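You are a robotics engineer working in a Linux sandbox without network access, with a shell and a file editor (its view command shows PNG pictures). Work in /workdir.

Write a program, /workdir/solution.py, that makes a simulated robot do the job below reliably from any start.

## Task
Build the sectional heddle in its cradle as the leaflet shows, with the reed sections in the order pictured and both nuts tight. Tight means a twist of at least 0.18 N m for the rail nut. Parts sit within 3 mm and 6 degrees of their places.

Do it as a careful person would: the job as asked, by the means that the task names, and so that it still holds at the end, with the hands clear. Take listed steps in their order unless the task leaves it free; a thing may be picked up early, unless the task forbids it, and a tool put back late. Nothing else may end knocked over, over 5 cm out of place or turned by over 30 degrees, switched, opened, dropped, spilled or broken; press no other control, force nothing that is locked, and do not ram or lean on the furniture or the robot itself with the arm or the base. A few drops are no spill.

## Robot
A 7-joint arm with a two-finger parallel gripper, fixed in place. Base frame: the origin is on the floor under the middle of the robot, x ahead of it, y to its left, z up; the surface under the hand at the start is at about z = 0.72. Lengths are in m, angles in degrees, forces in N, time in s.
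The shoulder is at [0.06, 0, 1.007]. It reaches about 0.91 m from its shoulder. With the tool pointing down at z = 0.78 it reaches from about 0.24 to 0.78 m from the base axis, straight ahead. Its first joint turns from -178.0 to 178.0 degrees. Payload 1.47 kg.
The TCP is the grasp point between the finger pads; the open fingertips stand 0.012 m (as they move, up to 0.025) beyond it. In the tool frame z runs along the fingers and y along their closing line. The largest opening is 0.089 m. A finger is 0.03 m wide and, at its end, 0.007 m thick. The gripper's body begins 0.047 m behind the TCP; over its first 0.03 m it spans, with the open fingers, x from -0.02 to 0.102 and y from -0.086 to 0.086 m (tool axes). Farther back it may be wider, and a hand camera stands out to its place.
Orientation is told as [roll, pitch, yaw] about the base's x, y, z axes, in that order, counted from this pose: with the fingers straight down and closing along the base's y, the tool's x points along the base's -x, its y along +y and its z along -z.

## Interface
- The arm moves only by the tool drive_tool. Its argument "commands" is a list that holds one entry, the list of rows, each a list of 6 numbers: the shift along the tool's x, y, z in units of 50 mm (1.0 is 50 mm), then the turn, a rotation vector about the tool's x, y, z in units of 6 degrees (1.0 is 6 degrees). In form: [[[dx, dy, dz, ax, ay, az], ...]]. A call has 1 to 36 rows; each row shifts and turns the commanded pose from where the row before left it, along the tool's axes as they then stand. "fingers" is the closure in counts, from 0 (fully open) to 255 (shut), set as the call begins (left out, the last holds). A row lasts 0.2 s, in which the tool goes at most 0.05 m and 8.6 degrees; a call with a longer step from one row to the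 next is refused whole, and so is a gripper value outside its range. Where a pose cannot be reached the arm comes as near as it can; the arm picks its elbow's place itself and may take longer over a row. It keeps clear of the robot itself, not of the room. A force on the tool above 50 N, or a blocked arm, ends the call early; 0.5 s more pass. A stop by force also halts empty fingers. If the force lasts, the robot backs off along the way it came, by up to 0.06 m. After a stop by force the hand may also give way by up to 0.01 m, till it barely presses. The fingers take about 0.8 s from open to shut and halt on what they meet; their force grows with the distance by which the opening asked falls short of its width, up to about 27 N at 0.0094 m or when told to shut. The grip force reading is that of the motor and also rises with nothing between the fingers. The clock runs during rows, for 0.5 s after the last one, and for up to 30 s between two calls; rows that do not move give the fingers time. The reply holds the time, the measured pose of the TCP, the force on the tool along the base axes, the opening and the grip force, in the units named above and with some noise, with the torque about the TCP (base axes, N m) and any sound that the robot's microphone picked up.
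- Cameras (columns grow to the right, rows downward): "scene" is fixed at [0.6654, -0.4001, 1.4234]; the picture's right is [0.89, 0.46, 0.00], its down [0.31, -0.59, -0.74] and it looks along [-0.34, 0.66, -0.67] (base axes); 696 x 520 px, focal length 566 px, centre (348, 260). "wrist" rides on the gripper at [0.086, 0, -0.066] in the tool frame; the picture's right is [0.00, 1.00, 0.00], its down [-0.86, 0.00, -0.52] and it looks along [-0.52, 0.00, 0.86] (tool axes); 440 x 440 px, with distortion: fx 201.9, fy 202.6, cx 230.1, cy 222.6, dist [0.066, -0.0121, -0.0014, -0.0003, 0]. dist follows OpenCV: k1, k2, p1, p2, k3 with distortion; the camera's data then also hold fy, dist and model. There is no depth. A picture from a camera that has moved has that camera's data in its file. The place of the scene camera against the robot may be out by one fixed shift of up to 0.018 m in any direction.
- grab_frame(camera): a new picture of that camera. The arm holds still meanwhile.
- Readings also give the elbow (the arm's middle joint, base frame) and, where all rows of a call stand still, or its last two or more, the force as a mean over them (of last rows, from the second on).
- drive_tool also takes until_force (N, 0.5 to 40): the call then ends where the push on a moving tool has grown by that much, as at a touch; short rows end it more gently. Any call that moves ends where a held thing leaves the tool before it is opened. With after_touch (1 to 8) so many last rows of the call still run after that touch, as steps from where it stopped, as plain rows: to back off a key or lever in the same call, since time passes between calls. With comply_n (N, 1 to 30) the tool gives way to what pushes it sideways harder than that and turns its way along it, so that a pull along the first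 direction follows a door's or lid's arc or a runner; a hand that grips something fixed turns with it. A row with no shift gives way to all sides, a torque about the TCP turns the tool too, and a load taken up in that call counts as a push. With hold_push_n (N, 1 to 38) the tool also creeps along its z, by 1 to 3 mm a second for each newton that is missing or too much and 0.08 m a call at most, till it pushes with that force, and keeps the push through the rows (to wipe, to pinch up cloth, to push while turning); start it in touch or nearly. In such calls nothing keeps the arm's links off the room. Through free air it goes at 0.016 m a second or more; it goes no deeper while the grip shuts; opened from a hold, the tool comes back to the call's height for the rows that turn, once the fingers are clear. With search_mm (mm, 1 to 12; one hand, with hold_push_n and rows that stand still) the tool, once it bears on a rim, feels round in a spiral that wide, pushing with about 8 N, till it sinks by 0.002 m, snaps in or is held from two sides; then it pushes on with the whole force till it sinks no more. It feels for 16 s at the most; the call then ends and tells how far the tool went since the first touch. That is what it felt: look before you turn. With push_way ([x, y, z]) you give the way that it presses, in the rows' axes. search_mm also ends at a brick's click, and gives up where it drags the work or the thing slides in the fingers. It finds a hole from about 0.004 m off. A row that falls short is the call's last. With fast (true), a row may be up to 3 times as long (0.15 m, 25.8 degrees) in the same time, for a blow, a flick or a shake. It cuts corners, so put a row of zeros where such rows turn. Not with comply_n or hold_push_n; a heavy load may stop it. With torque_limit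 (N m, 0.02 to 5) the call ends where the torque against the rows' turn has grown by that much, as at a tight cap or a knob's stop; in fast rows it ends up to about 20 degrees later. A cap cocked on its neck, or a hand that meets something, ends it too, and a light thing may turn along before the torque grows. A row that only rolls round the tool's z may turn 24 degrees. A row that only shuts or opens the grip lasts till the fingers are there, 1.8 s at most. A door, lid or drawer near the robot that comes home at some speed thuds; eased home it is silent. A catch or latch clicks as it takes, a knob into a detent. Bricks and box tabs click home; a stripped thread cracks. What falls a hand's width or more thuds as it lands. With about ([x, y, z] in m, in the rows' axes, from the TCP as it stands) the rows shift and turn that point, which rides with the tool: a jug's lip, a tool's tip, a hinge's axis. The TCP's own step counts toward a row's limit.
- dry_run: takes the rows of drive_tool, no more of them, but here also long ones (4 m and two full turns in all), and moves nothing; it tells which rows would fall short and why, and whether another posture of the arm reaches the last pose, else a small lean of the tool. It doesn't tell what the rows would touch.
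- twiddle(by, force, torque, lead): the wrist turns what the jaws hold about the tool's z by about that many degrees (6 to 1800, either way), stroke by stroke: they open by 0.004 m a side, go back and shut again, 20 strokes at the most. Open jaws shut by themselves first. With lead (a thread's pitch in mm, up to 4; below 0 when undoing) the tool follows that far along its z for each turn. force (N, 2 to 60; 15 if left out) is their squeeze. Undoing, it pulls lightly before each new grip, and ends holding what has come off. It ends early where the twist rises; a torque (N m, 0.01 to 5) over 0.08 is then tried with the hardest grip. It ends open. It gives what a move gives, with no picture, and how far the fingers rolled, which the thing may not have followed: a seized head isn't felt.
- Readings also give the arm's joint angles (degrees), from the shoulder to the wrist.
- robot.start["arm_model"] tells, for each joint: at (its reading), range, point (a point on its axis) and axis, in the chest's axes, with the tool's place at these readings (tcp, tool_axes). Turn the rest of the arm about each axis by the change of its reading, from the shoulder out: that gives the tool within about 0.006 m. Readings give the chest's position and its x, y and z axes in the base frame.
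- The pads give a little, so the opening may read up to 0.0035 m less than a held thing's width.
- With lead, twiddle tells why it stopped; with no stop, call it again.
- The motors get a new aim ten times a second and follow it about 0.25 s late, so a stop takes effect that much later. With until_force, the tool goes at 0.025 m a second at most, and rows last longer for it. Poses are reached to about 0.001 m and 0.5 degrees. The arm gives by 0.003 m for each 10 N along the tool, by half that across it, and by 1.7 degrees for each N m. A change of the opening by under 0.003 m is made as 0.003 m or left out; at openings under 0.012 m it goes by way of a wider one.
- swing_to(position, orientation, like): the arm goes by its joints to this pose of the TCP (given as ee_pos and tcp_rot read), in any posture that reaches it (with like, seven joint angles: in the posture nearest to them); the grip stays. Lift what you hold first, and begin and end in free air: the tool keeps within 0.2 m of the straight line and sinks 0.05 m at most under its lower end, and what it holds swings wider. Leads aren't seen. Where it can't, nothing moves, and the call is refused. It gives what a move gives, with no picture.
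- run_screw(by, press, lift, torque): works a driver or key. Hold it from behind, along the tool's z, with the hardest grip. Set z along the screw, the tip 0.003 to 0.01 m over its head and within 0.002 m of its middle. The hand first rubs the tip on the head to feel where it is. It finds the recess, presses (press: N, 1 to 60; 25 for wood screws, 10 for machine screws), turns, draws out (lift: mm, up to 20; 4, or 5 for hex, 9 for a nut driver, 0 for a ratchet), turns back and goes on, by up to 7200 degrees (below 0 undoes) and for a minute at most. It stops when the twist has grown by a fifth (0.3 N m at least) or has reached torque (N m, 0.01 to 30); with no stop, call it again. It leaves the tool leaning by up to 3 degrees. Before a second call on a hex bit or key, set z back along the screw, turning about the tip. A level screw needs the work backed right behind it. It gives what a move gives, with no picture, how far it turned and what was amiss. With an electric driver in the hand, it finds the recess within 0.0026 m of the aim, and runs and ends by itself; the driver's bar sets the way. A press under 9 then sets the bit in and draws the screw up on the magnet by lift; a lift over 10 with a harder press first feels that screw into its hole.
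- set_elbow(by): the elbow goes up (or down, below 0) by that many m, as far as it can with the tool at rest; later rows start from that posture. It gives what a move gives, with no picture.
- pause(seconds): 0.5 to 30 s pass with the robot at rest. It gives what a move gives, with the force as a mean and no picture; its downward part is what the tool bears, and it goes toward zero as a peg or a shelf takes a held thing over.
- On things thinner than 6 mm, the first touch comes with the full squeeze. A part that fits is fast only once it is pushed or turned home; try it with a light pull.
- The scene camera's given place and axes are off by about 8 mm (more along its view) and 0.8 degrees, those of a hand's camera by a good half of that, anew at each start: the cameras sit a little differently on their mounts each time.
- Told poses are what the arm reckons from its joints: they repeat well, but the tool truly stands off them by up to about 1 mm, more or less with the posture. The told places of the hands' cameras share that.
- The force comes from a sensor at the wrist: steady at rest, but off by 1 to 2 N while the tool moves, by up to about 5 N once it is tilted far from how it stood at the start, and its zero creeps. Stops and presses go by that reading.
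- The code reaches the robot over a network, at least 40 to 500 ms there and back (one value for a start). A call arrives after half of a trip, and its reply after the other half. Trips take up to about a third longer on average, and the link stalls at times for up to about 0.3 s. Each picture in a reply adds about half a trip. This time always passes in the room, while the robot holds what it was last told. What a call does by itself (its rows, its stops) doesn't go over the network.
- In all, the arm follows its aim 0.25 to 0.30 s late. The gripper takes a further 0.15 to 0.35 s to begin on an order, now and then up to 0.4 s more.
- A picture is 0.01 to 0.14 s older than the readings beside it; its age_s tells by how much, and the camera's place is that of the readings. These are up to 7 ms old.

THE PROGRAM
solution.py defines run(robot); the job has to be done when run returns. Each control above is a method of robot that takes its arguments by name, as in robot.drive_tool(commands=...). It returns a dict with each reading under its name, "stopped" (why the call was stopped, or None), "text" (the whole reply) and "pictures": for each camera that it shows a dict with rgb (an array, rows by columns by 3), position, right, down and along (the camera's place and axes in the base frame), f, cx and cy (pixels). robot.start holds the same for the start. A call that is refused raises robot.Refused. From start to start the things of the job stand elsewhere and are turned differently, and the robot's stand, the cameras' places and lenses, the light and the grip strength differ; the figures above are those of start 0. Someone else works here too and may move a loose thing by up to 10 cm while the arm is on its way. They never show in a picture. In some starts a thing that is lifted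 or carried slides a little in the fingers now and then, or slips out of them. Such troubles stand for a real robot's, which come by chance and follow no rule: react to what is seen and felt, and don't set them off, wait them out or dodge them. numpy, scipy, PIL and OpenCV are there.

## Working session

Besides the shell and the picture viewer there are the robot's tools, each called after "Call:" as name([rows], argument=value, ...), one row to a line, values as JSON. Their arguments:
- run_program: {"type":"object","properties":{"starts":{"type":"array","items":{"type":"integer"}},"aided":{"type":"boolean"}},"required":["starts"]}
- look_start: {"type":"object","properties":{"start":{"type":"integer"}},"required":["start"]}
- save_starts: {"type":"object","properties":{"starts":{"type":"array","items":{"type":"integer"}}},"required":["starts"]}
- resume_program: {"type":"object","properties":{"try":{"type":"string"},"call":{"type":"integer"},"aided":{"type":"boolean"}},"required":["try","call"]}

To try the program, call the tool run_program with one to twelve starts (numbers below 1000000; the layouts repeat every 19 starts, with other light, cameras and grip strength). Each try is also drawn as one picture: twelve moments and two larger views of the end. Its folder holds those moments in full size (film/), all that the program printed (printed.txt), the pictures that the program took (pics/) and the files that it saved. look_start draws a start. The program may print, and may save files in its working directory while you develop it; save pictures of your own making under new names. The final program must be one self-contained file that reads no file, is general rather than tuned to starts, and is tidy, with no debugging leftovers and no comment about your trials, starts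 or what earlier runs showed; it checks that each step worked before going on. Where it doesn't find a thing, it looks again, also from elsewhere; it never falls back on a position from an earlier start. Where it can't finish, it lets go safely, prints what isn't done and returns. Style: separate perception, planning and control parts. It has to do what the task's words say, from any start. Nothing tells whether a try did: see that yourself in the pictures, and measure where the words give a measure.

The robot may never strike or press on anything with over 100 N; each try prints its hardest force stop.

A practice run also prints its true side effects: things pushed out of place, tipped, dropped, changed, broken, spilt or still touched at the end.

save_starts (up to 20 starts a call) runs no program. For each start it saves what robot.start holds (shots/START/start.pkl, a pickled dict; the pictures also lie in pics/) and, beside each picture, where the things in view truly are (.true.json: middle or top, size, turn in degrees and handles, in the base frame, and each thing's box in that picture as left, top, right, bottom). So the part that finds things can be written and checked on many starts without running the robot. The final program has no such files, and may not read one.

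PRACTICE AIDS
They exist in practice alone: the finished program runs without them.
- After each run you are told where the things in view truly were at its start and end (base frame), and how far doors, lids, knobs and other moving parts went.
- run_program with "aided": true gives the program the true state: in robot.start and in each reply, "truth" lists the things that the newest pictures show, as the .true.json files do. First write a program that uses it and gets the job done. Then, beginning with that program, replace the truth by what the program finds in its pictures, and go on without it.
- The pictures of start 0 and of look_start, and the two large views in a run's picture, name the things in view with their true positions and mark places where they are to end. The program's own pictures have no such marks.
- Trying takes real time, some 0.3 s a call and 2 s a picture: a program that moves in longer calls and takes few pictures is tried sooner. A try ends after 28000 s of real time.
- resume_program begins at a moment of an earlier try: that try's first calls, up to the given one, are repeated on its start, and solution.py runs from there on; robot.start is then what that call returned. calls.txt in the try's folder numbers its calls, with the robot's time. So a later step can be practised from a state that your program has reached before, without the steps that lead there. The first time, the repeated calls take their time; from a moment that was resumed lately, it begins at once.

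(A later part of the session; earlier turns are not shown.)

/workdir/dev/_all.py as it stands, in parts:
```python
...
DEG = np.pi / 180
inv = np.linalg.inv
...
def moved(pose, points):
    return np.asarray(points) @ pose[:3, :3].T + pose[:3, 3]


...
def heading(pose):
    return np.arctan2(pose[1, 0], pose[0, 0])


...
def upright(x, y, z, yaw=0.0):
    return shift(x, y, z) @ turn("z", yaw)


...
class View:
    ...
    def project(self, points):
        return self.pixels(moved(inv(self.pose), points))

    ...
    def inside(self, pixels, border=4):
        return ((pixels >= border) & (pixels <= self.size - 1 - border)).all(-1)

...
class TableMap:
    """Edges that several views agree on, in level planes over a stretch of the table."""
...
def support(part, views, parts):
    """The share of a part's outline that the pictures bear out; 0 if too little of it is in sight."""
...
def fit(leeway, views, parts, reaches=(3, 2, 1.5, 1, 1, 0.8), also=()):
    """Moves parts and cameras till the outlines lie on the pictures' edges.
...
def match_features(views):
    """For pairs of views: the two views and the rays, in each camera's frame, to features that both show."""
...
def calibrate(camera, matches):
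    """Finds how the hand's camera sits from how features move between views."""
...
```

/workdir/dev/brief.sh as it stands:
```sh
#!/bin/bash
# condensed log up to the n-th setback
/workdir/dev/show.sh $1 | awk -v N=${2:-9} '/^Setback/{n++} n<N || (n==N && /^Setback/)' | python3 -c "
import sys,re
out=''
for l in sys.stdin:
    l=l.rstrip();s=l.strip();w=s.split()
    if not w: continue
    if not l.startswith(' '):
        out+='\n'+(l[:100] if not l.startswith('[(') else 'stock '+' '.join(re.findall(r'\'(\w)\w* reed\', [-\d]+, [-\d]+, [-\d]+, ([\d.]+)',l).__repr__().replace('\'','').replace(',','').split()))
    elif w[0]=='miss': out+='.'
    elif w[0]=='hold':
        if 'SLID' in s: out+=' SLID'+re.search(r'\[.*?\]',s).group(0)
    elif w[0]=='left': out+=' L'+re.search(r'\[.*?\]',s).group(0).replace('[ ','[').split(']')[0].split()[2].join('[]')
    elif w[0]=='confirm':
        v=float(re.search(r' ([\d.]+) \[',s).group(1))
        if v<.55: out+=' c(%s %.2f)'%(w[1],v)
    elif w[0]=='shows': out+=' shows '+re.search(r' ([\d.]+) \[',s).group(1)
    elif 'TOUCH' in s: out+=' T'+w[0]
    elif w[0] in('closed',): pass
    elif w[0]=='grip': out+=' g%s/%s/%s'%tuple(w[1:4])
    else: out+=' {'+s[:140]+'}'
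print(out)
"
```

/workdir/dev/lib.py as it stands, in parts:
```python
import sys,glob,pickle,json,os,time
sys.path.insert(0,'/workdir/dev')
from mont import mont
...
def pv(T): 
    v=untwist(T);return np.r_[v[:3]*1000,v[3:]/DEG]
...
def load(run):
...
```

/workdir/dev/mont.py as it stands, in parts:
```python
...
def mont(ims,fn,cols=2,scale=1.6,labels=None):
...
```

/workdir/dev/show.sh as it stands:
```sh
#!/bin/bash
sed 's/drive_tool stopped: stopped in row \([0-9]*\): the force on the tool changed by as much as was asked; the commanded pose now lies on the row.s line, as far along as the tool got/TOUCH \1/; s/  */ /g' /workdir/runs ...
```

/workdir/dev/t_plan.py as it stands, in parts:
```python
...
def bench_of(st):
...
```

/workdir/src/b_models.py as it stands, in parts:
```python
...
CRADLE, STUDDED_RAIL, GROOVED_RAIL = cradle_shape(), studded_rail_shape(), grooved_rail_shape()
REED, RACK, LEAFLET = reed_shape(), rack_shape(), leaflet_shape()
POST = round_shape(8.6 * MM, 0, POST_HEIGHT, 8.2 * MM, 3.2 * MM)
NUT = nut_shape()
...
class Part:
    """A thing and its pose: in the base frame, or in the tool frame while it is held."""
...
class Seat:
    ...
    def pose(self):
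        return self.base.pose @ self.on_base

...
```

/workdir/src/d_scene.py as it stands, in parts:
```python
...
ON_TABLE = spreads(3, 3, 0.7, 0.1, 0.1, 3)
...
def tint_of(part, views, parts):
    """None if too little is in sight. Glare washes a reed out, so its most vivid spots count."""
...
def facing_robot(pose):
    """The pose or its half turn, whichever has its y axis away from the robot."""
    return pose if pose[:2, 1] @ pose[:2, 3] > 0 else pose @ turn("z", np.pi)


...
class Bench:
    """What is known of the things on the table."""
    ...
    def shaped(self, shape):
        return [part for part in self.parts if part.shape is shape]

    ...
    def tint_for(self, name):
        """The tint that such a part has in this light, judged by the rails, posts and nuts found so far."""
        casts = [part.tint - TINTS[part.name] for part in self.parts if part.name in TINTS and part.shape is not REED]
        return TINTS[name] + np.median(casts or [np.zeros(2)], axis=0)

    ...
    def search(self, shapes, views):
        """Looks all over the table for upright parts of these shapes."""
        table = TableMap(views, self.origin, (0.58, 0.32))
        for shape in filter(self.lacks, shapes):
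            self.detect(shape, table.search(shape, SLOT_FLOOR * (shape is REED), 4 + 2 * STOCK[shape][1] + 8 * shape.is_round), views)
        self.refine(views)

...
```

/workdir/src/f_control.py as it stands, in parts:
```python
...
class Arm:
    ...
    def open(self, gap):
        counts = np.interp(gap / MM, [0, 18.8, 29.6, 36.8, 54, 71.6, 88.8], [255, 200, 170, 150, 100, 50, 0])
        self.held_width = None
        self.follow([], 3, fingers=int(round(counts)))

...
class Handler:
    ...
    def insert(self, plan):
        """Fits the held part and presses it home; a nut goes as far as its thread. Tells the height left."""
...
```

```bash
cd /workdir && for s in 27 34; do echo "=== $s"; dev/brief.sh 015_start$s 1 | grep -v '^stock\|^leaflet\|^survey' | sed 's/ c(studded 0.00)//g' | cut -c1-700; dev/show.sh 015_start$s | grep '^\[(' | cut -c1-900; done
```

```text
=== 27
 {elbow [-7.1, 7.3, -37.9, 116.2, 5.0, 58.2, -46.9] [0.134, -0.0421, 1.2919] [0.4133, -0.3381, 0.9302]} {elbow [-7.1, 7.3, -37.9, 116.2, 5.0, 58.2, -46.9] [0.134, -0.0421, 1.2919] [0.4133, -0.3381, 0.9302] 41.3} {elbow [-0.2, 9.0, -45.4, 121.0, -6.5, 42.0, 50.2] [0.1418, -0.0381, 1.291] [0.4132, -0.3881, 0.9197]} {elbow [-0.2, 9.0, -45.4, 121.0, -6.5, 42.0, 50.2] [0.1418, -0.0381, 1.291] [0.4132, -0.3881, 0.9197] 48.5} {elbow [-3.7, 17.4, -37.4, 109.1, 26.0, 70.8, 38.0] [0.185, -0.04, 1.2742] [0.4733, -0.2483, 0.9007]} {elbow [-3.7, 17.4, -37.4, 109.1, 26.0, 70.8, 38.0] [0.185, -0.04, 1.2742] [0.4734, -0.2484, 0.9007] 53.9}
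studded rail 68.8 31 g3/0/0.0...... L[5.3] T[57] L[-0.19] shows 0.96
blue reed 132.8 62 g-180/180/0.0 {elbow [-4.3, 1.0, -48.4, 132.3, 1.2, 47.5, -143.8] [0.0969, -0.0419, 1.299] [0.3239, -0.3442, 0.8754]} {elbow [-4.3, 1.0, -48.4, 132.3, 1.2, 47.5, -143.8] [0.0969, -0.0419, 1.299] [0.3239, -0.3442, 0.8754] 143.8}.. L[6.8] T[81] L[0.72] shows 0.75
white reed 179.7 86 g180/180/0.0 {elbow [-9.8, 33.4, -32.0, 91.6, 19.5, 61.0, -136.6] [0.2511, -0.061, 1.2268] [0.5476, -0.344, 0.8756]} {elbow [-15.9, 31.6, -24.0, 91.8, 14.2, 60.0, -133.3] [0.241, -0.074, 1.231] [0.5477, -0.3436, 0.8759] 187.1}..... L[7.89] T[111] L[0.45] shows 0.72
yellow reed 230.0 116 g-180/180/0.0 {elbow [-16.0, 10.3, -30.3, 122.0, 6.9, 49.3, -141.0] [0.146, -0.052, 1.2871] [0.3983, -0.3438, 0.8749]} {elbow [-16.0, 10.3, -30.3, 122.0, 6.9, 49.3, -141.0] [0.146, -0.052, 1.2871] [0.3983, -0.3437, 0.8749] 237.4}.. T[133] L[13.92]. T[137] L[13.9]... L[6.91] T[147] L[-0.67] shows 0.81
yellow reed 287.8 152 g179/180/0.0.... L[7.13] T[174] L[1.63] shows 0.83
white reed 335.1 179 g-180/180/0.0.... L[6.89] T[201] L[-0.19] shows 0.74
blue reed 381.9 206 g180/180/0.0... L[6.95] T[226] L[-0.54] shows 0.91
post 427.7 231 g180/180/0.0.. L[104.41] T[249] L[1.] shows 0.81
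post 473.2 254 g180/180/8.0. L[105.09] T[270] L[0.04] shows 0.71
relocating 275 [ 0.12 -0.09] g15/0/32.0 {elbow [-2.6, 50.5, -46.3, 106.0, 52.5, 14.6, -3.2] [0.307, -0.049, 1.1649] [0.4815, -0.4981, 0.7965]} {elbow [-27.8, 37.6, -23.1, 109.7, -18.6, 7.6, 49.6] [0.2418, -0.119, 1.2099] [0.4805, -0.4984, 0.7969] 532.4} T[288] shows 0.96
grooved rail 560.1 293 g4/0/0.0 {elbow [29.7, -25.0, -70.9, 159.0, -40.5, 37.9, 80.7] [-0.0092, -0.097, 1.2799] [0.3123, -0.1715, 0.7945]} {elbow [-16.4, -10.8, -19.2, 161.2, -6.8, 30.0, 56.4] [0.0489, -0.015, 1.3039] [0.3126, -0.1712, 0.7944] 568.4}...... L[27.04] T[320] L[-0.07] shows 1.0
nut 610.8 325 g0/0/0.0 {elbow [12.7, 3.3, 30.7, 146.4, -3.3, 30.5, 136.3] [0.1139, 0.04, 1.2969] [0.3384, 0.2671, 0.7959]} {elbow [12.7, 3.3, 30.7, 146.4, -3.3, 30.5, 136.3] [0.1149, 0.0398, 1.2971] [0.3384, 0.2672, 0.7959] 619.6}. L[7.05] T[342] L[6.67] {twiddle 960.0 6 [-0.05, 0.03, 0.0]} {nut at [-0.67 0.76 2.86 -0.01 -0.01 -0. ] [ -0.04 3.33 5.25 -0.67 2.54 -59.61]} {twiddle 900.0 6 [-0.03, 0.02, 0.01]} {nut at [-0.6 1.21 0.91 -0.08 0.01 -0. ] [ -1.55 2.56 1.52 -0.24 0.36 -59.97]} {[350] twiddle stopped: it turns too hard, or the strokes slip, at about 0.24 N m F=[0.2, 0.2, 0.5]} {twiddle 533.0 8 [-0.02, 0.03, 0.01]} {nut at [ 0.07 -0.22 -1.9 0.09 -0. 0. ] [ -1.07 1.8 0.82 -0.39 -0.78 11
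nut 904.0 358
Setback: no way was found to bring the nut to its place.
[('cradle', 0, 0, -1, 0.73), ('studded rail', 6, 80, -1, 0.79), ('grooved rail', 30, -150, 0, 0.81), ('blue reed', 264, -135, 4, 0.7, 4, -41), ('white reed', -263, 90, 1, 0.67, 2, 22), ('yellow reed', 265, -60, 2, 0.62, 10, 64), ('blue reed', -264, 15, 1, 0.62, 4, -45), ('red reed', -264, -59, 2, 0.58, 83, 60), ('red reed', 264, 15, 3, 0.56, 67, 56), ('yellow reed', -264, -134, 3, 0.54, 10, 80), ('rack', 264, -22, 0, 0.74), ('rack', -264, -22, 0, 0.7), ('post', -368, 30, -1, 0.82), ('post', 369, 29, 0, 0.76), ('nut', 429, 26, -1, 0.86), ('nut', -346, -119, 0, 0.79), ('white reed', 264, 90, 4, 0.62, 16, 29), ('leaflet', 0, 146, 0, 0.0)]
[('cradle', -1, 0, 0, 0.73), ('studded rail', -1, 0, 8, 0.79), ('grooved rail', 1, 1, 112, 0.81), ('blue reed', 115, 0, 20, 0.7, 4, -41), ('white reed', -69, 0, 19, 0.67, 2, 22), ('yellow reed', 23, 0, 19, 0.62, 10, 64), ('blue reed', -114, 1, 19, 0.62, 4, -45), ('red reed', -264, -59, 1, 0.58, 83, 60), ('red reed', 264, 15, 4, 0.56, 67, 56), ('yellow reed', -23, 0, 19, 0.54, 10, 80), ('rack', 264, -22, 2, 0.74), ('rack', -265, -21, -1, 0.7), ('post', -154, 0, 34, 0.82), ('post', 154, 1, 35, 0.76), ('nut', 121, -84, 1, 0.86), ('nut', -153, 0, 134, 0.79), ('white reed', 69, 0, 20, 0.62, 16, 29), ('leaflet', -1, 146, 1, 0.0), ('peg', -369, 31, -2, 0.0), ('peg', 370, 30, 3, 0.0)]
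[('cradle', 0, 0, 0, 0.73), ('studded rail', 0, 0, 9, 0.79), ('grooved rail', 2, 0, 113, 0.81), ('blue reed', 116, 0, 20, 0.7, 4, -41), ('white reed', -68, 0, 19, 0.67, 2, 22), ('yellow reed', 24, 0, 20, 0.62, 10, 64), ('blue reed', -113, 1, 19, 0.62, 4, -45), ('red reed', -263, -59, 1, 0.58, 83, 60), ('red reed', 264, 15, 4, 0.56, 67, 56), ('yellow reed', -22, 0, 20, 0.54, 10, 80), ('rack', 265, -22, 1, 0.74), ('rack', -264, -21, -1, 0.7), ('post', -153, -1, 34, 0.82), ('post', 155, 0, 35, 0.76), ('nut', 122, -84, 1, 0.86), ('nut', -152, -1, 134, 0.79), ('white reed', 70, 0, 20, 0.62, 16, 29), ('leaflet', 0, 146, 1, 0.0), ('peg', -368, 30, -1, 0.0), ('peg', 371, 30, 3, 0.0)]
=== 34
 {elbow [60.7, 25.2, -44.4, 102.7, 5.1, 52.3, 61.6] [0.1699, 0.1203, 1.2559] [0.6119, 0.1779, 0.9203]} {elbow [54.3, 23.0, -36.6, 102.7, 0.1, 52.2, 64.9] [0.175, 0.1061, 1.26] [0.612, 0.1781, 0.9203] 46.9}
studded rail 66.1 29 g1/0/0.0.. L[4.85] T[47] L[-0.04] shows 0.91
blue reed 134.6 52 g180/180/0.0.... L[6.81] T[74] L[0.54] shows 0.59
white reed 186.9 79 g-180/180/0.0... L[6.94] T[99] L[0.59] shows 0.62
yellow reed 233.1 104 g-180/180/0.0... SLID[ 0.75 -1.5 3.75] L[3.49] T[124] L[-1.22] shows 0.59
yellow reed 279.8 129 g179/180/0.0.. L[7.61] T[147] L[0.34] shows 0.61
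white reed 324.4 152 g-180/180/14.0.. L[7.16] T[170] L[0.28] shows 0.63
blue reed 368.5 175 g180/180/0.0... L[7.1] T[195] L[-0.68] shows 0.8
post 416.1 200 g165/180/8.0.. L[104.73] T[218] L[-0.78] shows 0.82
post 462.7 223 g-180/180/8.0.. L[104.99] T[241] L[0.91] shows 0.81
grooved rail 511.8 246 g180/180/0.0. L[27.61] T[262] L[0.39] shows 0.86
nut 553.4 267
righting [-375.75 -65.79 2.01 -1.72 11.51 17.37]
Setback: no way was found to bring the nut to its place.
[('cradle', 0, 0, 0, 0.84), ('studded rail', 48, 70, 0, 0.87), ('grooved rail', 10, -87, 1, 0.94), ('blue reed', 265, -135, 3, 0.61, 4, -54), ('red reed', 265, 15, 3, 0.6, 67, 49), ('white reed', 265, 89, 3, 0.58, 0, 3), ('white reed', -265, 90, 3, 0.57, 0, 4), ('yellow reed', 265, -60, 3, 0.56, -10, 69), ('yellow reed', -265, -135, 3, 0.54, 5, 76), ('red reed', -265, -60, 2, 0.53, 75, 52), ('blue reed', -265, 15, 2, 0.52, 7, -44), ('rack', -265, -22, 0, 0.81), ('rack', 265, -22, 0, 0.81), ('post', -370, 30, 0, 0.91), ('post', 370, 30, 1, 0.87), ('nut', -375, -66, 0, 0.83), ('leaflet', 0, 144, 0, 0.0), ('nut', -376, -66, 2, 0.74)]
[('cradle', 0, 0, 0, 0.84), ('studded rail', 0, 0, 8, 0.87), ('grooved rail', 0, 0, 112, 0.94), ('blue reed', 115, 0, 19, 0.61, 4, -54), ('red reed', 265, 15, 2, 0.6, 67, 49), ('white reed', 70, 0, 19, 0.58, 0, 3), ('white reed', -68, 0, 19, 0.57, 0, 4), ('yellow reed', 24, 0, 19, 0.56, -10, 69), ('yellow reed', -22, 0, 19, 0.54, 5, 76), ('red reed', -265, -60, 1, 0.53, 75, 52), ('blue reed', -115, 0, 19, 0.52, 7, -44), ('rack', -265, -22, 0, 0.81), ('rack', 265, -22, 0, 0.81), ('post', -154, 0, 34, 0.91), ('post', 155, 0, 34, 0.87), ('nut', -375, -66, 1, 0.83), ('leaflet', 0, 144, 0, 0.0), ('nut', -376, -65, 1, 0.74), ('peg', -370, 30, 0, 0.0), ('peg', 370, 30, 2, 0.0)]
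[('cradle', 0, 0, 0, 0.84), ('studded rail', 1, 0, 9, 0.87), ('grooved rail', 1, 0, 113, 0.94), ('blue reed', 115, 0, 19, 0.61, 4, -54), ('red reed', 265, 15, 3, 0.6, 67, 49), ('white reed', 70, 0, 19, 0.58, 0, 3), ('white reed', -68, 0, 20, 0.57, 0, 4), ('yellow reed', 24, 0, 19, 0.56, -10, 69), ('yellow reed', -22, 0, 20, 0.54, 5, 76), ('red reed', -265, -60, 3, 0.53, 75, 52), ('blue reed', -115, 0, 20, 0.52, 7, -44), ('rack', -265, -22, 0, 0.81), ('rack', 265, -22, 0, 0.81), ('post', -154, 0, 35, 0.91), ('post', 155, 0, 34, 0.87), ('nut', -375, -66, 1, 0.83), ('leaflet', 0, 144, 1, 0.0), ('nut', -376, -66, 2, 0.74), ('peg', -370, 30, 0, 0.0), ('peg', 370, 30, 1, 0.0)]
```

```bash
cd /workdir && python3 - <<'E'
import pickle
for s in 32,35,27,22,29,33:
    L=pickle.load(open(f'/workdir/runs/015_start{s}/log.pkl','rb'))
    print(s,[ (i,r['fingers rolled'],r['strokes'],(r['stopped'] or '')[-22:],r['grip_force']) for i,(n,k,r) in enumerate(L) if n=='twiddle'])
    print('   grip',max(r['grip_force'] for n,k,r in L if not isinstance(r,str) and 'grip_force' in r))
    if s==32:
        for i in 353,356,362: print(L[i][0],L[i][2]['text'] if L[i][0]=='twiddle' else '')
E
dev/show.sh 015_start20 | awk '/^nut 468/{n++} n==1' | head -60 | cut -c1-220; ls runs/015_start20 runs/015_start20/film
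```

```text
32 [(350, 950.0, 6, '', 0.1), (353, 890.0, 6, '', 0.1), (356, 388.0, 5, 'lip, at about 0.21 N m', 0.0), (359, 143.0, 4, 'lip, at about 0.24 N m', 0.1), (362, 589.0, 10, '', 0.0), (365, 303.0, 7, 'lip, at about 0.20 N m', 0.1), (401, 950.0, 6, '', 0.1), (404, 900.0, 6, '', 0.0), (407, 900.0, 6, '', 0.4), (410, 720.0, 5, '', 0.0), (413, 676.0, 8, '', 0.2), (416, 940.0, 6, '', 0.1)]
   grip 23.6
twiddle time: 704.9
ee_pos: [0.2729, 0.5197, 0.8834]
tcp_rot: [0.5, 0.1, 94.0]
wrist_force: [-0.2, -0.3, 0.2]
mean force: [-0.02, -0.04, 0.16]
ft_torque: [0.06, -0.04, -0.01]
finger_gap: 0.0387
grip_force: 0.1
joint angles: [64.2, 22.4, 3.9, 101.7, -1.2, 56.3, 154.5]
elbow: [0.126, 0.145, 1.2579]
chest position: [0.0001, 0.0002, 1.0071]
chest axes: [[1.0, 0.0, 0.0], [0.0, 1.0, 0.0], [0.0, 0.0, 1.0]]
fingers rolled: 890.0
strokes: 6
twiddle time: 752.8
ee_pos: [0.2732, 0.5194, 0.8818]
tcp_rot: [0.1, -0.1, -126.2]
wrist_force: [-0.1, -0.5, 0.1]
mean force: [-0.13, -0.3, 0.16]
ft_torque: [0.09, -0.03, -0.01]
finger_gap: 0.0387
grip_force: 0.0
joint angles: [46.0, 24.2, 25.0, 101.9, -12.1, 56.7, 22.0]
elbow: [0.1579, 0.1332, 1.255]
chest position: [0.0001, 0.0002, 1.0071]
chest axes: [[1.0, 0.0, 0.0], [0.0, 1.0, 0.0], [0.0, 0.0, 1.0]]
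fingers rolled: 388.0
strokes: 5
stopped: it turns too hard, or the strokes slip, at about 0.21 N m
twiddle time: 861.3
ee_pos: [0.274, 0.5195, 0.8794]
tcp_rot: [0.1, -0.4, -149.7]
wrist_force: [0.1, -0.7, -0.3]
mean force: [0.26, -0.78, -0.18]
ft_torque: [0.12, 0.0, -0.02]
finger_gap: 0.0385
grip_force: 0.0
joint angles: [48.9, 24.2, 21.4, 101.7, -10.0, 56.5, 43.9]
elbow: [0.154, 0.1372, 1.2542]
chest position: [0.0001, 0.0002, 1.0071]
chest axes: [[1.0, 0.0, 0.0], [0.0, 1.0, 0.0], [0.0, 0.0, 1.0]]
fingers rolled: 589.0
strokes: 10
35 [(316, 1160.0, 7, '', 0.0), (319, 900.0, 6, '', 0.1), (322, 409.0, 8, '', 0.1), (325, 313.0, 7, 'lip, at about 0.22 N m', 0.0), (328, 163.0, 4, 'lip, at about 0.24 N m', 0.0), (331, 153.0, 4, 'lip, at about 0.21 N m', 0.0), (367, 695.0, 8, '', 0.1), (370, 800.0, 5, '', 0.0), (373, 900.0, 6, '', 0.1), (376, 720.0, 5, '', 0.1), (379, 419.0, 7, '', 0.0), (382, 303.0, 7, 'lip, at about 0.22 N m', 0.1), (418, 603.0, 10, 'lip, at about 0.25 N m', 0.0), (421, 569.0, 10, '', 0.0), (424, 305.0, 7, 'lip, at about 0.21 N m', 0.0), (427, 544.0, 10, 'lip, at about 0.21 N m', 0.0), (430, 95.0, 4, 'lip, at about 0.21 N m', 0.1), (433, 502.0, 10, 'lip, at about 0.22 N m', 0.0)]
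   grip 22.7
27 [(344, 960.0, 6, '', 0.0), (347, 900.0, 6, '', 0.1), (350, 533.0, 8, 'lip, at about 0.24 N m', 0.0), (353, 365.0, 7, 'o the torque asked for', 0.2)]
   grip 24.7
22 [(419, 1110.0, 7, '', 0.1), (422, 900.0, 6, '', 0.0), (425, 140.0, 3, 'o the torque asked for', 0.0), (450, 970.0, 6, '', 0.1), (453, 900.0, 6, '', 0.1), (456, 384.0, 6, 'o the torque asked for', 0.1)]
   grip 28.7
29 [(375, 1130.0, 7, '', 0.0), (378, 890.0, 6, '', 0.0), (381, 454.0, 8, '', 0.0), (384, 322.0, 8, 'o the torque asked for', 0.0), (409, 1150.0, 7, '', 0.0), (412, 910.0, 6, '', 0.1), (415, 150.0, 3, 'o the torque asked for', 0.0)]
   grip 28.6
33 [(308, 1120.0, 7, '', 0.0), (311, 900.0, 6, '', 0.1), (314, 429.0, 6, '', 0.0), (317, 52.0, 2, 'o the torque asked for', 0.1), (340, 980.0, 6, '', 0.1), (343, 900.0, 6, '', 0.1), (346, 541.0, 7, '', 0.1), (349, 599.0, 8, '', 0.0), (352, 314.0, 5, 'o the torque asked for', 0.0)]
   grip 28.5
nut 468.5 270
 grip -180 180 0.0 [ 0. 0. 27.42]
 confirm nut 0.83 [ 0.02 -0.47 -0. -0. 0. -0.01]
 closed 0.0261 [-0.7 0.48 -0.91 -0.33 0.08 -0.05]
 hold [ 0.75 -0.75 0. ] [-0.09 0.78 0.92] [-0.11 -0.24 -0.01 0.02 0.01 0. ]
 hold [ 0.75 -0.75 0. ] [-0.07 0.78 0.91] [-0.02 -0.2 -0.01 0.07 0.01 0. ]
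 [279] drive_tool stopped: stopped in row 8: the held thing left the tool; the commanded pose is now the measured one F=[-0.4, 0.3, 0.2]
Setback: the part is not in the fingers.
280
 elbow [54.6, 33.2, 33.6, 88.4, -7.3, 54.2, -48.9] [0.15, 0.1771, 1.2281] [0.1229, 0.6371, 0.9201]
 elbow [61.9, 30.8, 23.8, 89.0, 0.3, 53.3, -53.4] [0.132, 0.179, 1.234] [0.1228, 0.6373, 0.9191] 494.6
 confirm cradle 0.78 [-1.15 -0.16 0.49 0. 0.15 -0. ]
 confirm red reed 0.77 [ 0.1 -0.09 -0.1 -0.01 0.03 -0.31]
 confirm red reed 0.67 [ 0.12 -0.1 -0.35 0. -0.01 0.1 ]
 confirm rack 0.85 [-0.05 -0.17 -0.26 -0.02 -0.03 0. ]
 confirm rack 0.91 [ 0.08 -0.01 -0.1 -0.06 0. -0.04]
 confirm nut 0.95 [ 0.46 -0.16 -0.24 -0. 0. -0.01]
survey 307 [-2.63 1.21 7.06 -0.05 -0.27 0.38]
[('cradle', 0, 0, 0, 0.84), ('studded rail', 0, 0, 7, 0.91), ('grooved rail', 0, 0, 111, 0.91), ('red reed', 265, 15, 3, 0.68, 60, 55), ('blue reed', 115, 0, 19, 0.68, -1, -45), ('yellow reed', 23, 0, 18, 0.67, 7, 66), (
relocating 307 [-0.36 -0.09]
 grip -180 180 0.0 [-8. 0. 27.42]
 elbow [60.7, 49.2, 40.1, 75.8, -31.4, 66.3, -31.7] [0.1519, 0.2329, 1.1681] [0.0908, 0.6464, 0.8439]
 elbow [70.0, 44.6, 24.9, 76.7, -18.6, 62.9, -38.1] [0.121, 0.233, 1.1821] [0.0906, 0.6464, 0.8439] 556.3
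 confirm nut 0.68 [-0.25 0.01 -0. 0. 0. -0.01]
 closed 0.0255 [-0.16 0.01 0.2 -0.29 0.04 0.32]
 hold [0.75 2.25 0. ] [-0.04 0.65 0.53] [ 0.06 -0.25 0. 0.08 -0. 0. ]
 hold [0.75 2.25 0. ] [-0.02 0.53 0.55] [ 0.19 -0.35 0.01 -0.02 0.01 -0. ]
 hold [0.75 2.25 0. ] [-0.08 0.58 0.57] [ 0.27 -0.24 0.01 0.05 0.01 0. ]
 [320] TOUCH 7 F=[-0.2, 0.1, 0.8]
 shows nut 0.57 [-0.01 0.07 -0.01 0. 0.06 0. ]
nut 580.6 325
 grip 165 180 0.0 [ 0. 0. 27.42]
 confirm nut 0.56 [ 0.45 0.52 0.01 0. 0. -0.03]
 closed 0.0255 [ 0.31 -0.35 -0.27 -0.05 -0.16 -0.17]
 hold [-0.75 0.75 0. ] [-0. 0.56 0.61] [-0.3 -0.2 -0. -0.02 -0.01 0. ]
 hold [-0.75 0.75 0. ] [-0.05 0.62 0.54] [-0.42 -0.22 -0. 0.04 -0.04 -0. ]
 hold [-0.75 0.75 0. ] [-0.06 0.47 0.54] [-0.39 -0.2 -0. 0.03 -0.03 -0. ]
 confirm grooved rail 0.95 [-0.88 0.42 0. 0. 0.03 -0.11]
 hold [-1.5 0.75 0. ] [-0.07 0.49 0.65] [-0.35 -0.3 0.01 0.03 -0.03 -0. ]
 confirm grooved rail 0.92 [-0.25 -0.1 -0. 0. 0. -0.02]
 miss [ 0.85 0.13 0.36 -0.16 -1.41 -0.08]
 hold [-1.5 0.75 0. ] [-0.08 0.49 0.6 ] [-0.36 -0.33 0.01 0.03 -0.03 -0. ]
 confirm grooved rail 0.92 [ 0.28 -0.17 0. 0. 0. -0.01]
 miss [ 0.15 0.23 0.56 0.16 -0.25 -0.06]
 [341] TOUCH 3 F=[0.0, -0.1, 0.4]
 hold [-1.5 0.75 0. ] [-0.07 0.49 0.6 ] [-0.35 -0.3 0.01 0.04 -0.03 -0. ]
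 left [-0.19 0. 17.07 0.15 -0.25 -0.06] [0.0, -0.1, 0.4] [-0.03, -0.01, 0.01]
 hold [-1.5 0.75 0. ] [-0.07 0.49 0.62] [-0.38 -0.3 0.01 0.06 -0.04 -0. ]
 confirm grooved rail 0.91 [-0.28 0.04 0. 0. 0. 0.01]
 miss [ 0.1 0.05 0.54 0.18 -0.23 -0.07]
 [345] TOUCH 3 F=[0.0, -0.2, 0.6]
 hold [-1.5 0.75 0. ] [-0.07 0.49 0.56] [-0.35 -0.26 0.01 0. -0.02 -0. ]
 left [-0.28 0.84 17.16 0.14 -0.25 -0.06] [0.0, -0.2, 0.6] [0.0, -0.03, 0.01]
 hold [-1.5 0.75 0. ] [-0.07 0.5 0.57] [-0.33 -0.26 0.01 0.03 -0.03 -0. ]
 confirm grooved rail 0.88 [-0.03 0.26 0. 0. 0. 0.05]
 miss [-1.66 -0.28 0.63 0.15 -0.23 -0.1 ]
 hold [-1.5 0.75 0. ] [-0.08 0.49 0.6 ] [-0.39 -0.28 0.01 -0.06 -0.01 0. ]
 confirm grooved rail 0.93 [-0.13 -0.06 0. 0. 0. -0.06]
 miss [ 0.4 0.47 0.57 0.11 -0.19 -0.03]
 hold [-1.5 0.75 0. ] [-0.07 0.48 0.58] [-0.42 -0.29 0.01 -0.02 -0.02 0. ]
runs/015_start20:
calls.txt
film
film.png
log.pkl
out.txt
pics
printed.txt
solution.py

runs/015_start20/film:
00_0s.png
01_28s.png
02_77s.png
03_103s.png
04_137s.png
05_197s.png
06_253s.png
07_350s.png
08_440s.png
09_550s.png
10_751s.png
11_797s.png
```

```bash
cd /workdir/dev && cat mont.py && cat > /tmp/v1.py <<'E'
import sys; sys.path.insert(0,'/workdir/dev')
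from lib import *
arm,L,V=load('015_start20')
ks=[k for k in V if 305<k<350]
print(ks)
ims=[cv2.putText(V[k].rgb.copy(),str(k),(5,20),0,.7,(255,0,0),2) for k in ks[1:13]]
cv2.imwrite('/workdir/v/a.png',np.vstack([np.hstack(ims[i:i+4]) for i in (0,4,8)])[...,::-1])
E
python3 /tmp/v1.py
```

```text
import cv2,numpy as np
def mont(ims,fn,cols=2,scale=1.6,labels=None):
    out=[]
    for i,im in enumerate(ims):
        im=cv2.resize(np.ascontiguousarray(im[:,:,::-1]),None,fx=scale,fy=scale,interpolation=cv2.INTER_CUBIC) if scale!=1 else im[:,:,::-1].copy()
        if labels is not None: cv2.putText(im,str(labels[i]),(5,20),0,.6,(0,255,0),2)
        out.append(im)
    h=max(o.shape[0] for o in out);w=max(o.shape[1] for o in out)
    out=[np.pad(o,((0,h-o.shape[0]),(0,w-o.shape[1]),(0,0))) for o in out]
    while len(out)%cols: out.append(out[0]*0)
    cv2.imwrite(fn,np.vstack([np.hstack(out[i:i+cols]) for i in range(0,len(out),cols)]))
[306, 310, 314, 316, 318, 324, 327, 331, 333, 335, 338, 340, 342, 344, 346, 348]
```

View /workdir/v/a.png

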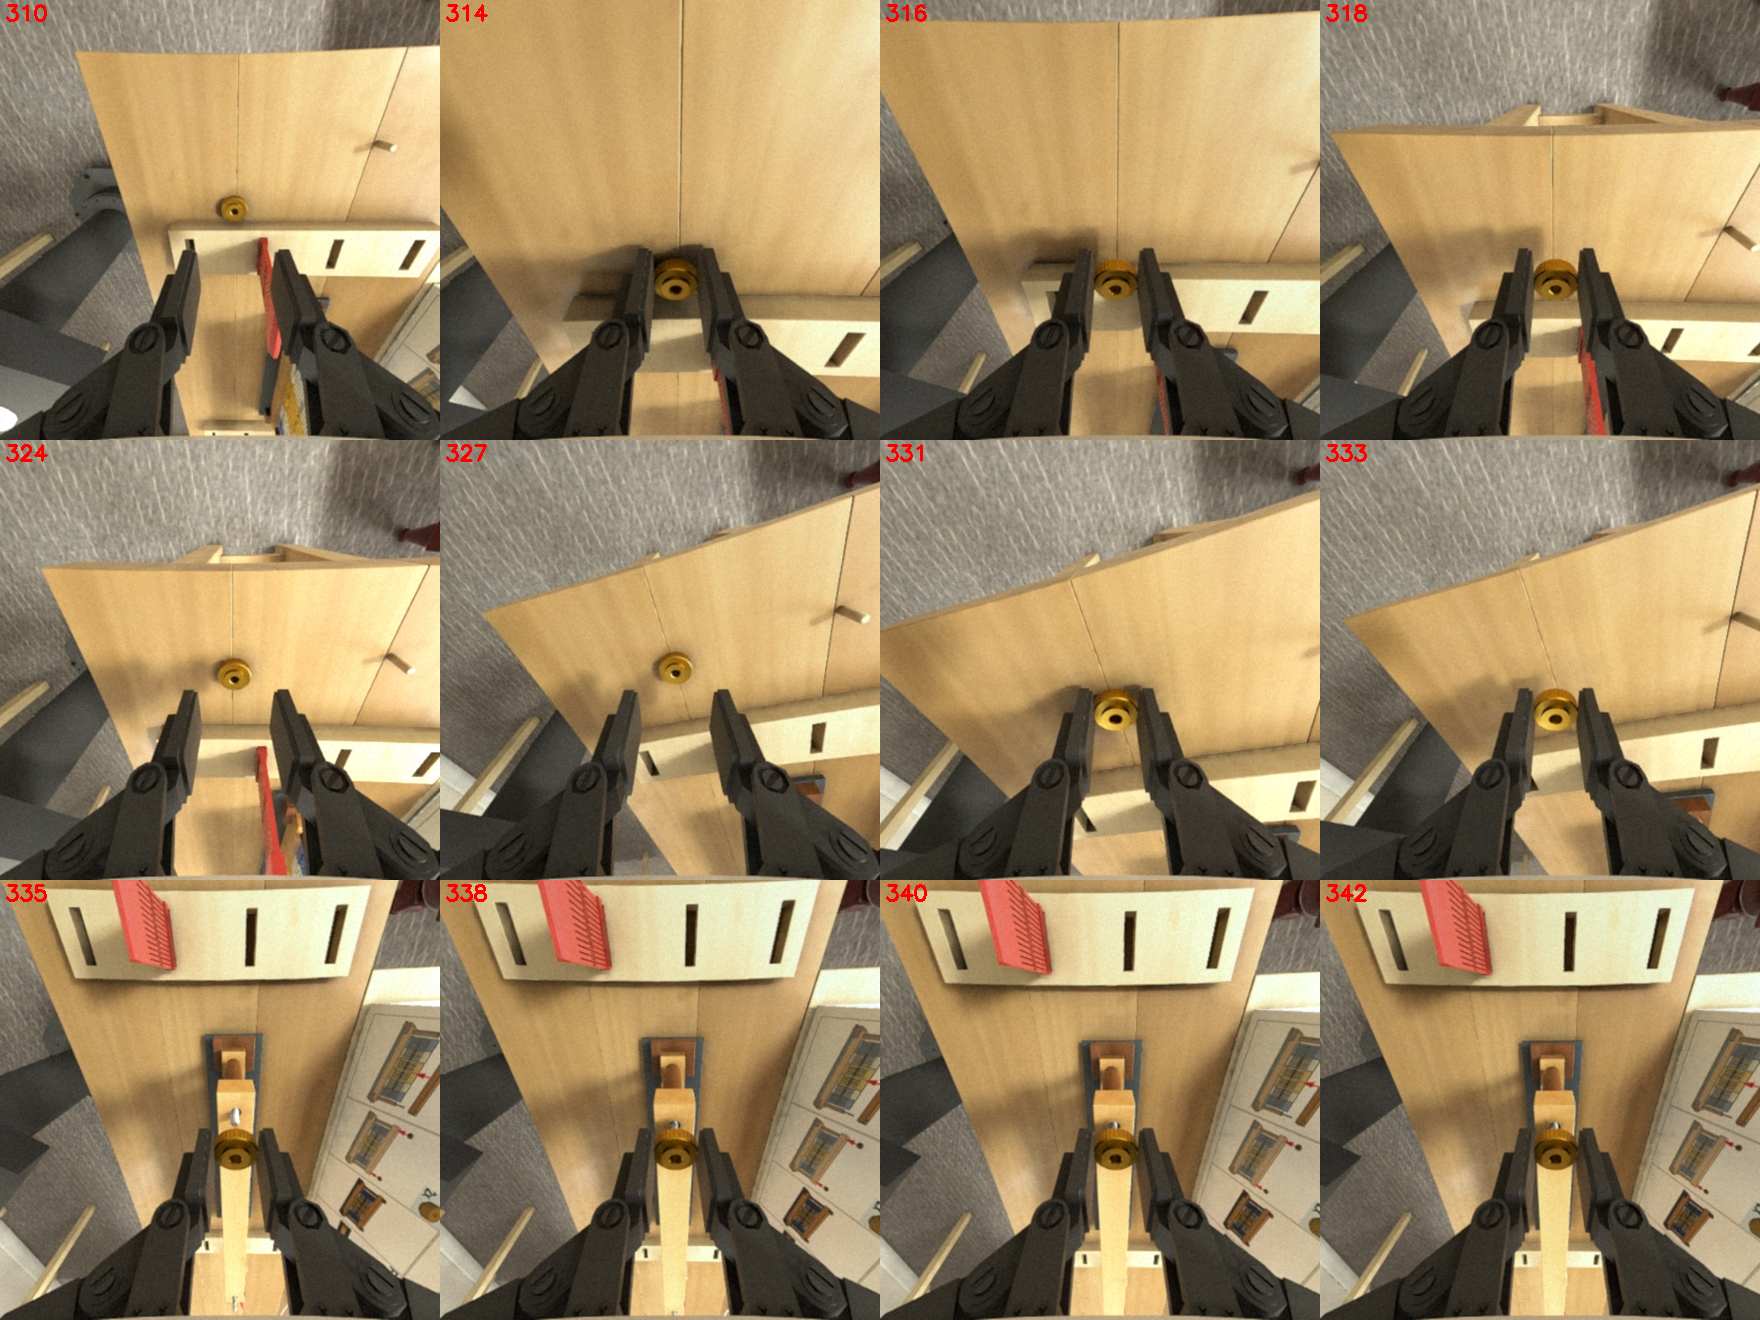

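```bash
cd /workdir && for s in 32 35; do dev/show.sh 015_start$s | awk '/^Setback: the nut does not get tight/{n++} n==1' | grep -v "elbow\|^\[(" | cut -c1-170 | head -40; done; python3 - <<'E'
import pickle
L=pickle.load(open(f'/workdir/runs/015_start20/log.pkl','rb'))
for i in 339,341,345: print(i,L[i][1],L[i][2]['ee_pos'],L[i][2]['time'],L[i][2]['stopped'])
L=pickle.load(open(f'/workdir/runs/015_start35/log.pkl','rb'))
for i in list(range(312,333))+list(range(364,383)):
    if L[i][0]!='grab_frame': print(i,L[i][0],L[i][2]['ee_pos'],L[i][2]['tcp_rot'],L[i][2]['time'],L[i][2]['finger_gap'],L[i][2].get('fingers rolled'),L[i][2].get('strokes'),L[i][2]['joint angles'][6])
E
```

```text
Setback: the nut does not get tight.
368
 confirm cradle 0.76 [-0.08 0.05 -0.75 -0.01 0.03 -0.01]
 confirm red reed 0.69 [ 0.02 0.15 -0.33 0.01 -0.01 0.18]
 confirm red reed 0.57 [ 0.57 -0.06 1.08 -0.02 0.01 -0.12]
 confirm rack 0.87 [ 0.07 -0.21 -0.13 -0.06 -0. 0.02]
 confirm rack 0.82 [ 0.02 0.06 -0.13 -0.04 0.02 -0.01]
 confirm nut 0.86 [ 0.17 -0.25 -0.27 0. 0. 0. ]
survey 396 [ 4.62 5.72 4.07 0.38 0.02 -0.24]
 confirm nut 0.77 [-1.5 -0.06 -0. -0. -0. 0. ]
 twiddle 950.0 6 [0.11, -0.06, -0.02]
 confirm nut 0.84 [-0.98 -0.32 -2.77 0. 0. 0. ]
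 nut at [-0.98 -0.32 -0.77 0. 0. 0. ] [ 0.17 -1.38 1.16 0.42 -0.23 130.93]
 twiddle 900.0 6 [0.09, -0.03, -0.02]
 confirm nut 0.83 [-0.77 -0.24 -2.61 -0. 0. 0. ]
 nut at [-0.77 -0.24 -0.61 -0. 0. 0. ] [ 0.52 -1.1 -0.97 0.44 0.29 131.54]
 twiddle 900.0 6 [0.14, -0.02, -0.02]
 confirm nut 0.72 [-0.68 -0.4 -2.47 0.01 -0.02 -0. ]
 nut at [-0.68 -0.4 -0.47 0.01 -0.02 -0. ] [ 0.37 0.17 -0.95 0.67 0.13 132.26]
 twiddle 720.0 5 [0.08, -0.05, -0.02]
 confirm nut 0.84 [-0.6 -0.34 -2.55 0.01 0.01 0. ]
 nut at [-0.6 -0.34 -0.55 0.01 0.01 0. ] [ -0.27 -0.89 -0.09 -0.22 0.28 132.94]
 twiddle 676.0 8 [0.12, 0.05, -0.02]
 confirm nut 0.67 [-0.7 -0.81 -1.51 0.02 -0.05 0. ]
 nut at [-0.7 -0.81 0.49 0.02 -0.05 0. ] [ -0.64 -0.63 1.38 0.21 0.47 176.67]
 twiddle 940.0 6 [0.09, 0.07, -0.02]
 confirm nut 0.59 [-0.84 -0.56 -1.93 0.03 -0.02 -0. ]
 nut at [-0.84 -0.56 0.07 0.03 -0.02 -0. ] [ 0.75 -0.89 -0.59 -0.03 0.35 137.67]
Setback: the nut does not get tight.
334
 confirm cradle 0.82 [ 0.39 -0.24 0.34 0. 0.05 -0.03]
 confirm red reed 0.56 [ 0.21 -0.38 -0.77 0. -0. -0.33]
 confirm red reed 0.75 [-0.53 0.26 -0.42 -0.02 0.03 -0.04]
 confirm rack 0.94 [-0.11 -0.22 -0.62 -0.03 -0.03 0.02]
 confirm rack 0.9 [ 0.08 0.06 0.01 -0.02 -0.02 0.05]
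 confirm nut 0.95 [-0.16 0.09 -0.24 -0. 0. -0. ]
survey 361 [ 0.95 4.53 -11.18 0.28 0.74 -0.1 ]
 confirm nut 0.83 [ 0.01 0.79 0. -0. -0. -0. ]
 twiddle 695.0 8 [0.01, -0.01, 0.0]
 confirm nut 0.7 [ 0. -0.56 -2.37 0.03 -0.03 -0. ]
 nut at [ 0. -0.56 -0.37 0.03 -0.03 -0. ] [ 0.2 -0.41 -2.93 0.37 0.18 -154.59]
 twiddle 800.0 5 [0.01, 0.01, 0.0]
 confirm nut 0.88 [-0.43 -0.13 -2.8 -0.02 -0.01 -0. ]
 nut at [-0.43 -0.13 -0.8 -0.02 -0.01 -0. ] [ 0.45 -0.22 0.11 -0.67 -0.15 126.26]
 twiddle 900.0 6 [0.05, 0.03, 0.0]
 confirm nut 0.91 [-0.07 0.09 -3.01 -0.02 -0. -0. ]
 nut at [-0.07 0.09 -1.01 -0.02 -0. -0. ] [ -0.07 -0.2 -0.84 -0.31 -0.63 126.4 ]
 twiddle 720.0 5 [0.05, 0.02, 0.0]
 confirm nut 0.76 [ 0.01 -0.12 -2.61 -0.03 0.01 -0. ]
 nut at [ 0.01 -0.12 -0.61 -0.03 0.01 -0. ] [ 0.48 -0.13 -0.61 0.31 -0.55 126.94]
 twiddle 419.0 7 [-0.01, 0.01, 0.0]
 confirm nut 0.77 [ 0.1 -0.33 -2.1 0.03 -0.01 -0. ]
 nut at [ 0.1 -0.33 -0.1 0.03 -0.01 -0. ] [ 0.3 0.14 0.75 0.21 0.29 -112.31]
 [382] twiddle stopped: it turns too hard, or the strokes slip, at about 0.22 N m F=[0.0, -0.1, 0.5]
 twiddle 303.0 7 [0.01, 0.01, 0.0]
 confirm nut 0.69 [-0.92 -1.1 -1.78 0.06 -0.02 -0. ]
 nut at [-0.92 -1.1 0.22 0.06 -0.02 -0. ] [ -1.14 -1.46 0.98 -0.18 -0.22 -87.86]
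339 {'commands': [[[0.003206, -0.0025, 0.007889, 0.000367, 0.235395, -0.000798], [-0.0, 0.0, 0.0, -0.0, 0.0, -0.0], [-0.0, 0.0, 0.0, -0.0, 0.0, -0.0]]]} [0.275, 0.5898, 0.8981] 604.9 None
341 {'commands': [[[-0.003394, 0.000165, 0.076591, -0.0, 0.0, -0.0], [-0.003394, 0.000165, 0.076591, -0.0, 0.0, -0.0], [-0.003394, 0.000165, 0.076591, 0.0, 0.0, -0.0], [0.0, 0.0, -0.0, -0.0, 0.0, -0.0]]], 'until_force': 5} [0.2746, 0.5898, 0.8981] 606.4 stopped in row 3: the force on the tool changed by as much as was asked; the commanded pose now lies on the row's line, as far along as the tool got
345 {'commands': [[[-0.003409, 0.000186, 0.076591, -0.0, 0.0, 0.0], [-0.003409, 0.000186, 0.076591, -0.0, 0.0, 0.0], [-0.003409, 0.000186, 0.076591, -0.0, 0.0, 0.0], [-0.0, 0.0, 0.0, -0.0, 0.0, 0.0]]], 'until_force': 5} [0.2747, 0.5904, 0.8984] 609.7 stopped in row 3: the force on the tool changed by as much as was asked; the commanded pose now lies on the row's line, as far along as the tool got
312 drive_tool [0.3431, 0.5198, 0.8867] [0.2, -2.5, -45.0] 512.3 0.0257 None None -62.9
314 drive_tool [0.3434, 0.5201, 0.8866] [0.4, -2.5, -45.0] 513.8 0.0257 None None -62.8
316 twiddle [0.3426, 0.5206, 0.8813] [-2.1, 0.3, 54.2] 579.9 0.0398 1160.0 7 175.3
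318 drive_tool [0.3442, 0.5188, 0.8844] [0.0, 0.2, 54.3] 581.4 0.0398 None None 173.7
319 twiddle [0.3444, 0.519, 0.8819] [0.7, -0.1, 61.8] 643.0 0.0386 900.0 6 174.4
321 drive_tool [0.3442, 0.5191, 0.8829] [0.0, 0.0, 61.8] 644.4 0.0386 None None 175.0
322 twiddle [0.3437, 0.5192, 0.8831] [0.0, -0.1, -157.2] 719.8 0.0394 409.0 8 43.5
324 drive_tool [0.3447, 0.5193, 0.8831] [0.0, -0.2, -157.2] 721.3 0.0394 None None 43.4
325 twiddle [0.344, 0.5189, 0.8833] [-0.2, 0.2, -128.5] 774.8 0.0398 313.0 7 16.9
327 drive_tool [0.3441, 0.5188, 0.8819] [-0.2, 0.2, -128.5] 776.2 0.0398 None None 16.9
328 twiddle [0.3447, 0.5194, 0.8821] [-0.2, 0.1, -130.2] 805.9 0.0386 163.0 4 18.5
330 drive_tool [0.3447, 0.5194, 0.8821] [-0.2, 0.1, -130.2] 807.4 0.0386 None None 18.5
331 twiddle [0.3445, 0.5189, 0.8816] [-0.4, 0.1, -142.0] 838.6 0.0394 153.0 4 29.5
365 drive_tool [0.343, 0.5198, 0.916] [-0.2, 0.0, -45.0] 908.3 0.0394 None None -67.7
366 drive_tool [0.3432, 0.5197, 0.8809] [-0.1, 0.0, -45.0] 910.6 0.0394 None None -67.1
367 twiddle [0.344, 0.5189, 0.8786] [0.0, 0.1, 160.5] 979.5 0.0386 695.0 8 83.6
369 drive_tool [0.3439, 0.5198, 0.883] [-0.4, -0.1, 160.5] 981.0 0.0386 None None 83.4
370 twiddle [0.3444, 0.5188, 0.8817] [-0.2, 0.4, 81.3] 1043.4 0.0394 800.0 5 158.9
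372 drive_tool [0.3444, 0.5187, 0.8817] [-0.1, -0.1, 81.3] 1044.9 0.0394 None None 158.6
373 twiddle [0.3436, 0.5192, 0.8809] [-0.4, 0.0, 81.5] 1116.5 0.0394 900.0 6 159.0
375 drive_tool [0.344, 0.5191, 0.8817] [0.1, 0.1, 81.5] 1117.9 0.0394 None None 158.7
376 twiddle [0.3442, 0.5185, 0.8811] [-0.2, -0.4, 82.0] 1179.3 0.0394 720.0 5 158.1
378 drive_tool [0.3441, 0.5196, 0.8822] [0.2, 0.2, 82.0] 1180.7 0.0394 None None 158.1
379 twiddle [0.3448, 0.5192, 0.8821] [-0.2, 0.1, -157.2] 1245.5 0.0398 419.0 7 44.2
381 drive_tool [0.3449, 0.5194, 0.8836] [-0.2, 0.2, -157.2] 1246.9 0.0398 None None 44.2
382 twiddle [0.3431, 0.5194, 0.8826] [-0.1, -0.4, -132.8] 1299.9 0.0386 303.0 7 21.3
```

```bash
cd /workdir/dev && cat > /tmp/v2.py <<'E'
import sys; sys.path.insert(0,'/workdir/dev')
from lib import *
arm,L,V=load('015_start34')
views=[V[k] for k in V if k<29]
c=upright(.417,.445,.72,-45*DEG);b=Bench(c)
calibrate(views[0].camera,match_features(views))
b.search([CRADLE],views);b.origin=facing_robot(b.parts[0].pose)
b.search([STUDDED_RAIL,GROOVED_RAIL],views);b.search([REED,RACK,POST],views)
table=TableMap(views,b.origin,(.58,.32))
for p in table.search(NUT,0,16):
    t=Part('nut',NUT,p);fit({t:ON_TABLE},views,b.parts,reaches=(2.5,1.5,1));print(pv(inv(b.origin)@t.pose)[:3],round(support(t,views,b.parts),2),tint_of(t,views,b.parts))
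t=Part('nut',NUT,upright(.636,.055,.72));fit({t:ON_TABLE},views,b.parts,reaches=(2.5,1.5,1));print('true',pv(inv(b.origin)@t.pose)[:3],support(t,views,b.parts),tint_of(t,views,b.parts),b.tint_for('nut'))
ims=[]
for v in views:
    px=v.project(t.pose[:3,3][None])[0]
    if v.inside(px): ims.append(cv2.circle(v.rgb.copy(),tuple(px.astype(int).tolist()),22,(255,0,255),1))
mont(ims,'/workdir/v/a.png',4,1)
E
python3 /tmp/v2.py; python3 - <<'E'
import sys; sys.path.insert(0,'/workdir/dev')
from t_plan import *
for st in range(19):
    b=bench_of(st);print(st,[(moved(inv(b.origin),n.pose[:3,3])[:2]*1000).round() for n in b.shaped(NUT)],b.origin[:2,3],round(heading(b.origin)/DEG))
E
```

```text
[ 430.65 -121.69    0.21] 0.82 [ 5.12 42.59]
[-374.61  -65.84   -0.09] 0.84 [11.21 69.62]
[-235.67  282.28   -0.02] 0.17 [-1.1   9.22]
[195.44 302.44   0.02] 0.27 [-0.85  8.5 ]
[-441.04  148.31   -0.02] 0.14 [0.05 7.07]
[-146.68  -88.65    0.03] 0.0 None
[-416.2   144.91   -0.02] 0.34 [0.96 7.61]
[-156.85    0.68   -0.22] 0.13 [-4.48 -6.61]
[ 30.53 214.     0.26] 0.27 [ 0.45 10.63]
[-371.7    56.3    -0.11] 0.06 [ 8.98 39.8 ]
[418.35 212.98  -0.02] 0.2 [ 9.05 31.49]
[-470.12  143.65   -0.01] 0.22 [8.64 9.05]
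[163.9  -89.35   0.01] 0.0 None
[-240.63  302.12   -0.04] 0.21 [-1.26  8.82]
[156.55 300.95  -0.05] 0.26 [-0.69  8.51]
[308.   245.55  -0.03] 0.3 [0.11 4.29]
true [ 430.67 -121.56    0.56] 0.8268211024828068 [ 5.15 42.11] [ 6.6  66.66]
0 [array([-380.,  -62.]), array([385., -12.])] [0.42 0.3 ] -45
1 [array([-381.,  -81.]), array([ 417., -124.])] [0.38 0.48] -45
2 [array([-360.,  110.]), array([421.,  16.])] [0.28 0.45] -45
3 [array([-344.,  119.]), array([347., -71.])] [0.46 0.12] -90
4 [array([-213.,   57.]), array([ 328., -137.])] [0.38 0.34] -45
5 [array([-102.,   63.]), array([387., -64.])] [0.35 0.45] -45
6 [array([-327.,  -64.]), array([ 347., -134.])] [0.46 0.12] -90
7 [array([ -0., -78.]), array([434.,  -2.])] [0.42 0.3 ] -45
8 [array([-347., -120.]), array([430.,  26.])] [ 0.46 -0.08] -90
9 [array([ -21., -153.]), array([402., -79.])] [0.35 0.45] -45
10 [array([-372., -123.]), array([410.,  42.])] [0.38 0.41] -45
11 [array([-189., -164.]), array([386., -58.])] [0.28 0.45] -45
12 [array([-171., -154.]), array([ 356., -139.])] [ 0.46 -0.03] -90
13 [array([-387.,   76.]), array([ 414., -129.])] [0.38 0.41] -45
14 [array([-391.,  -30.]), array([340., -30.])] [0.38 0.34] -45
15 [array([-375.,  -66.]), array([ 431., -121.])] [0.42 0.45] -45
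16 [array([-348.,  114.]), array([ 385., -117.])] [0.45 0.41] -45
17 [array([-369.,  -95.]), array([364., -24.])] [0.38 0.41] -45
18 [array([-215.,  -52.]), array([ 422., -116.])] [0.28 0.45] -45
```

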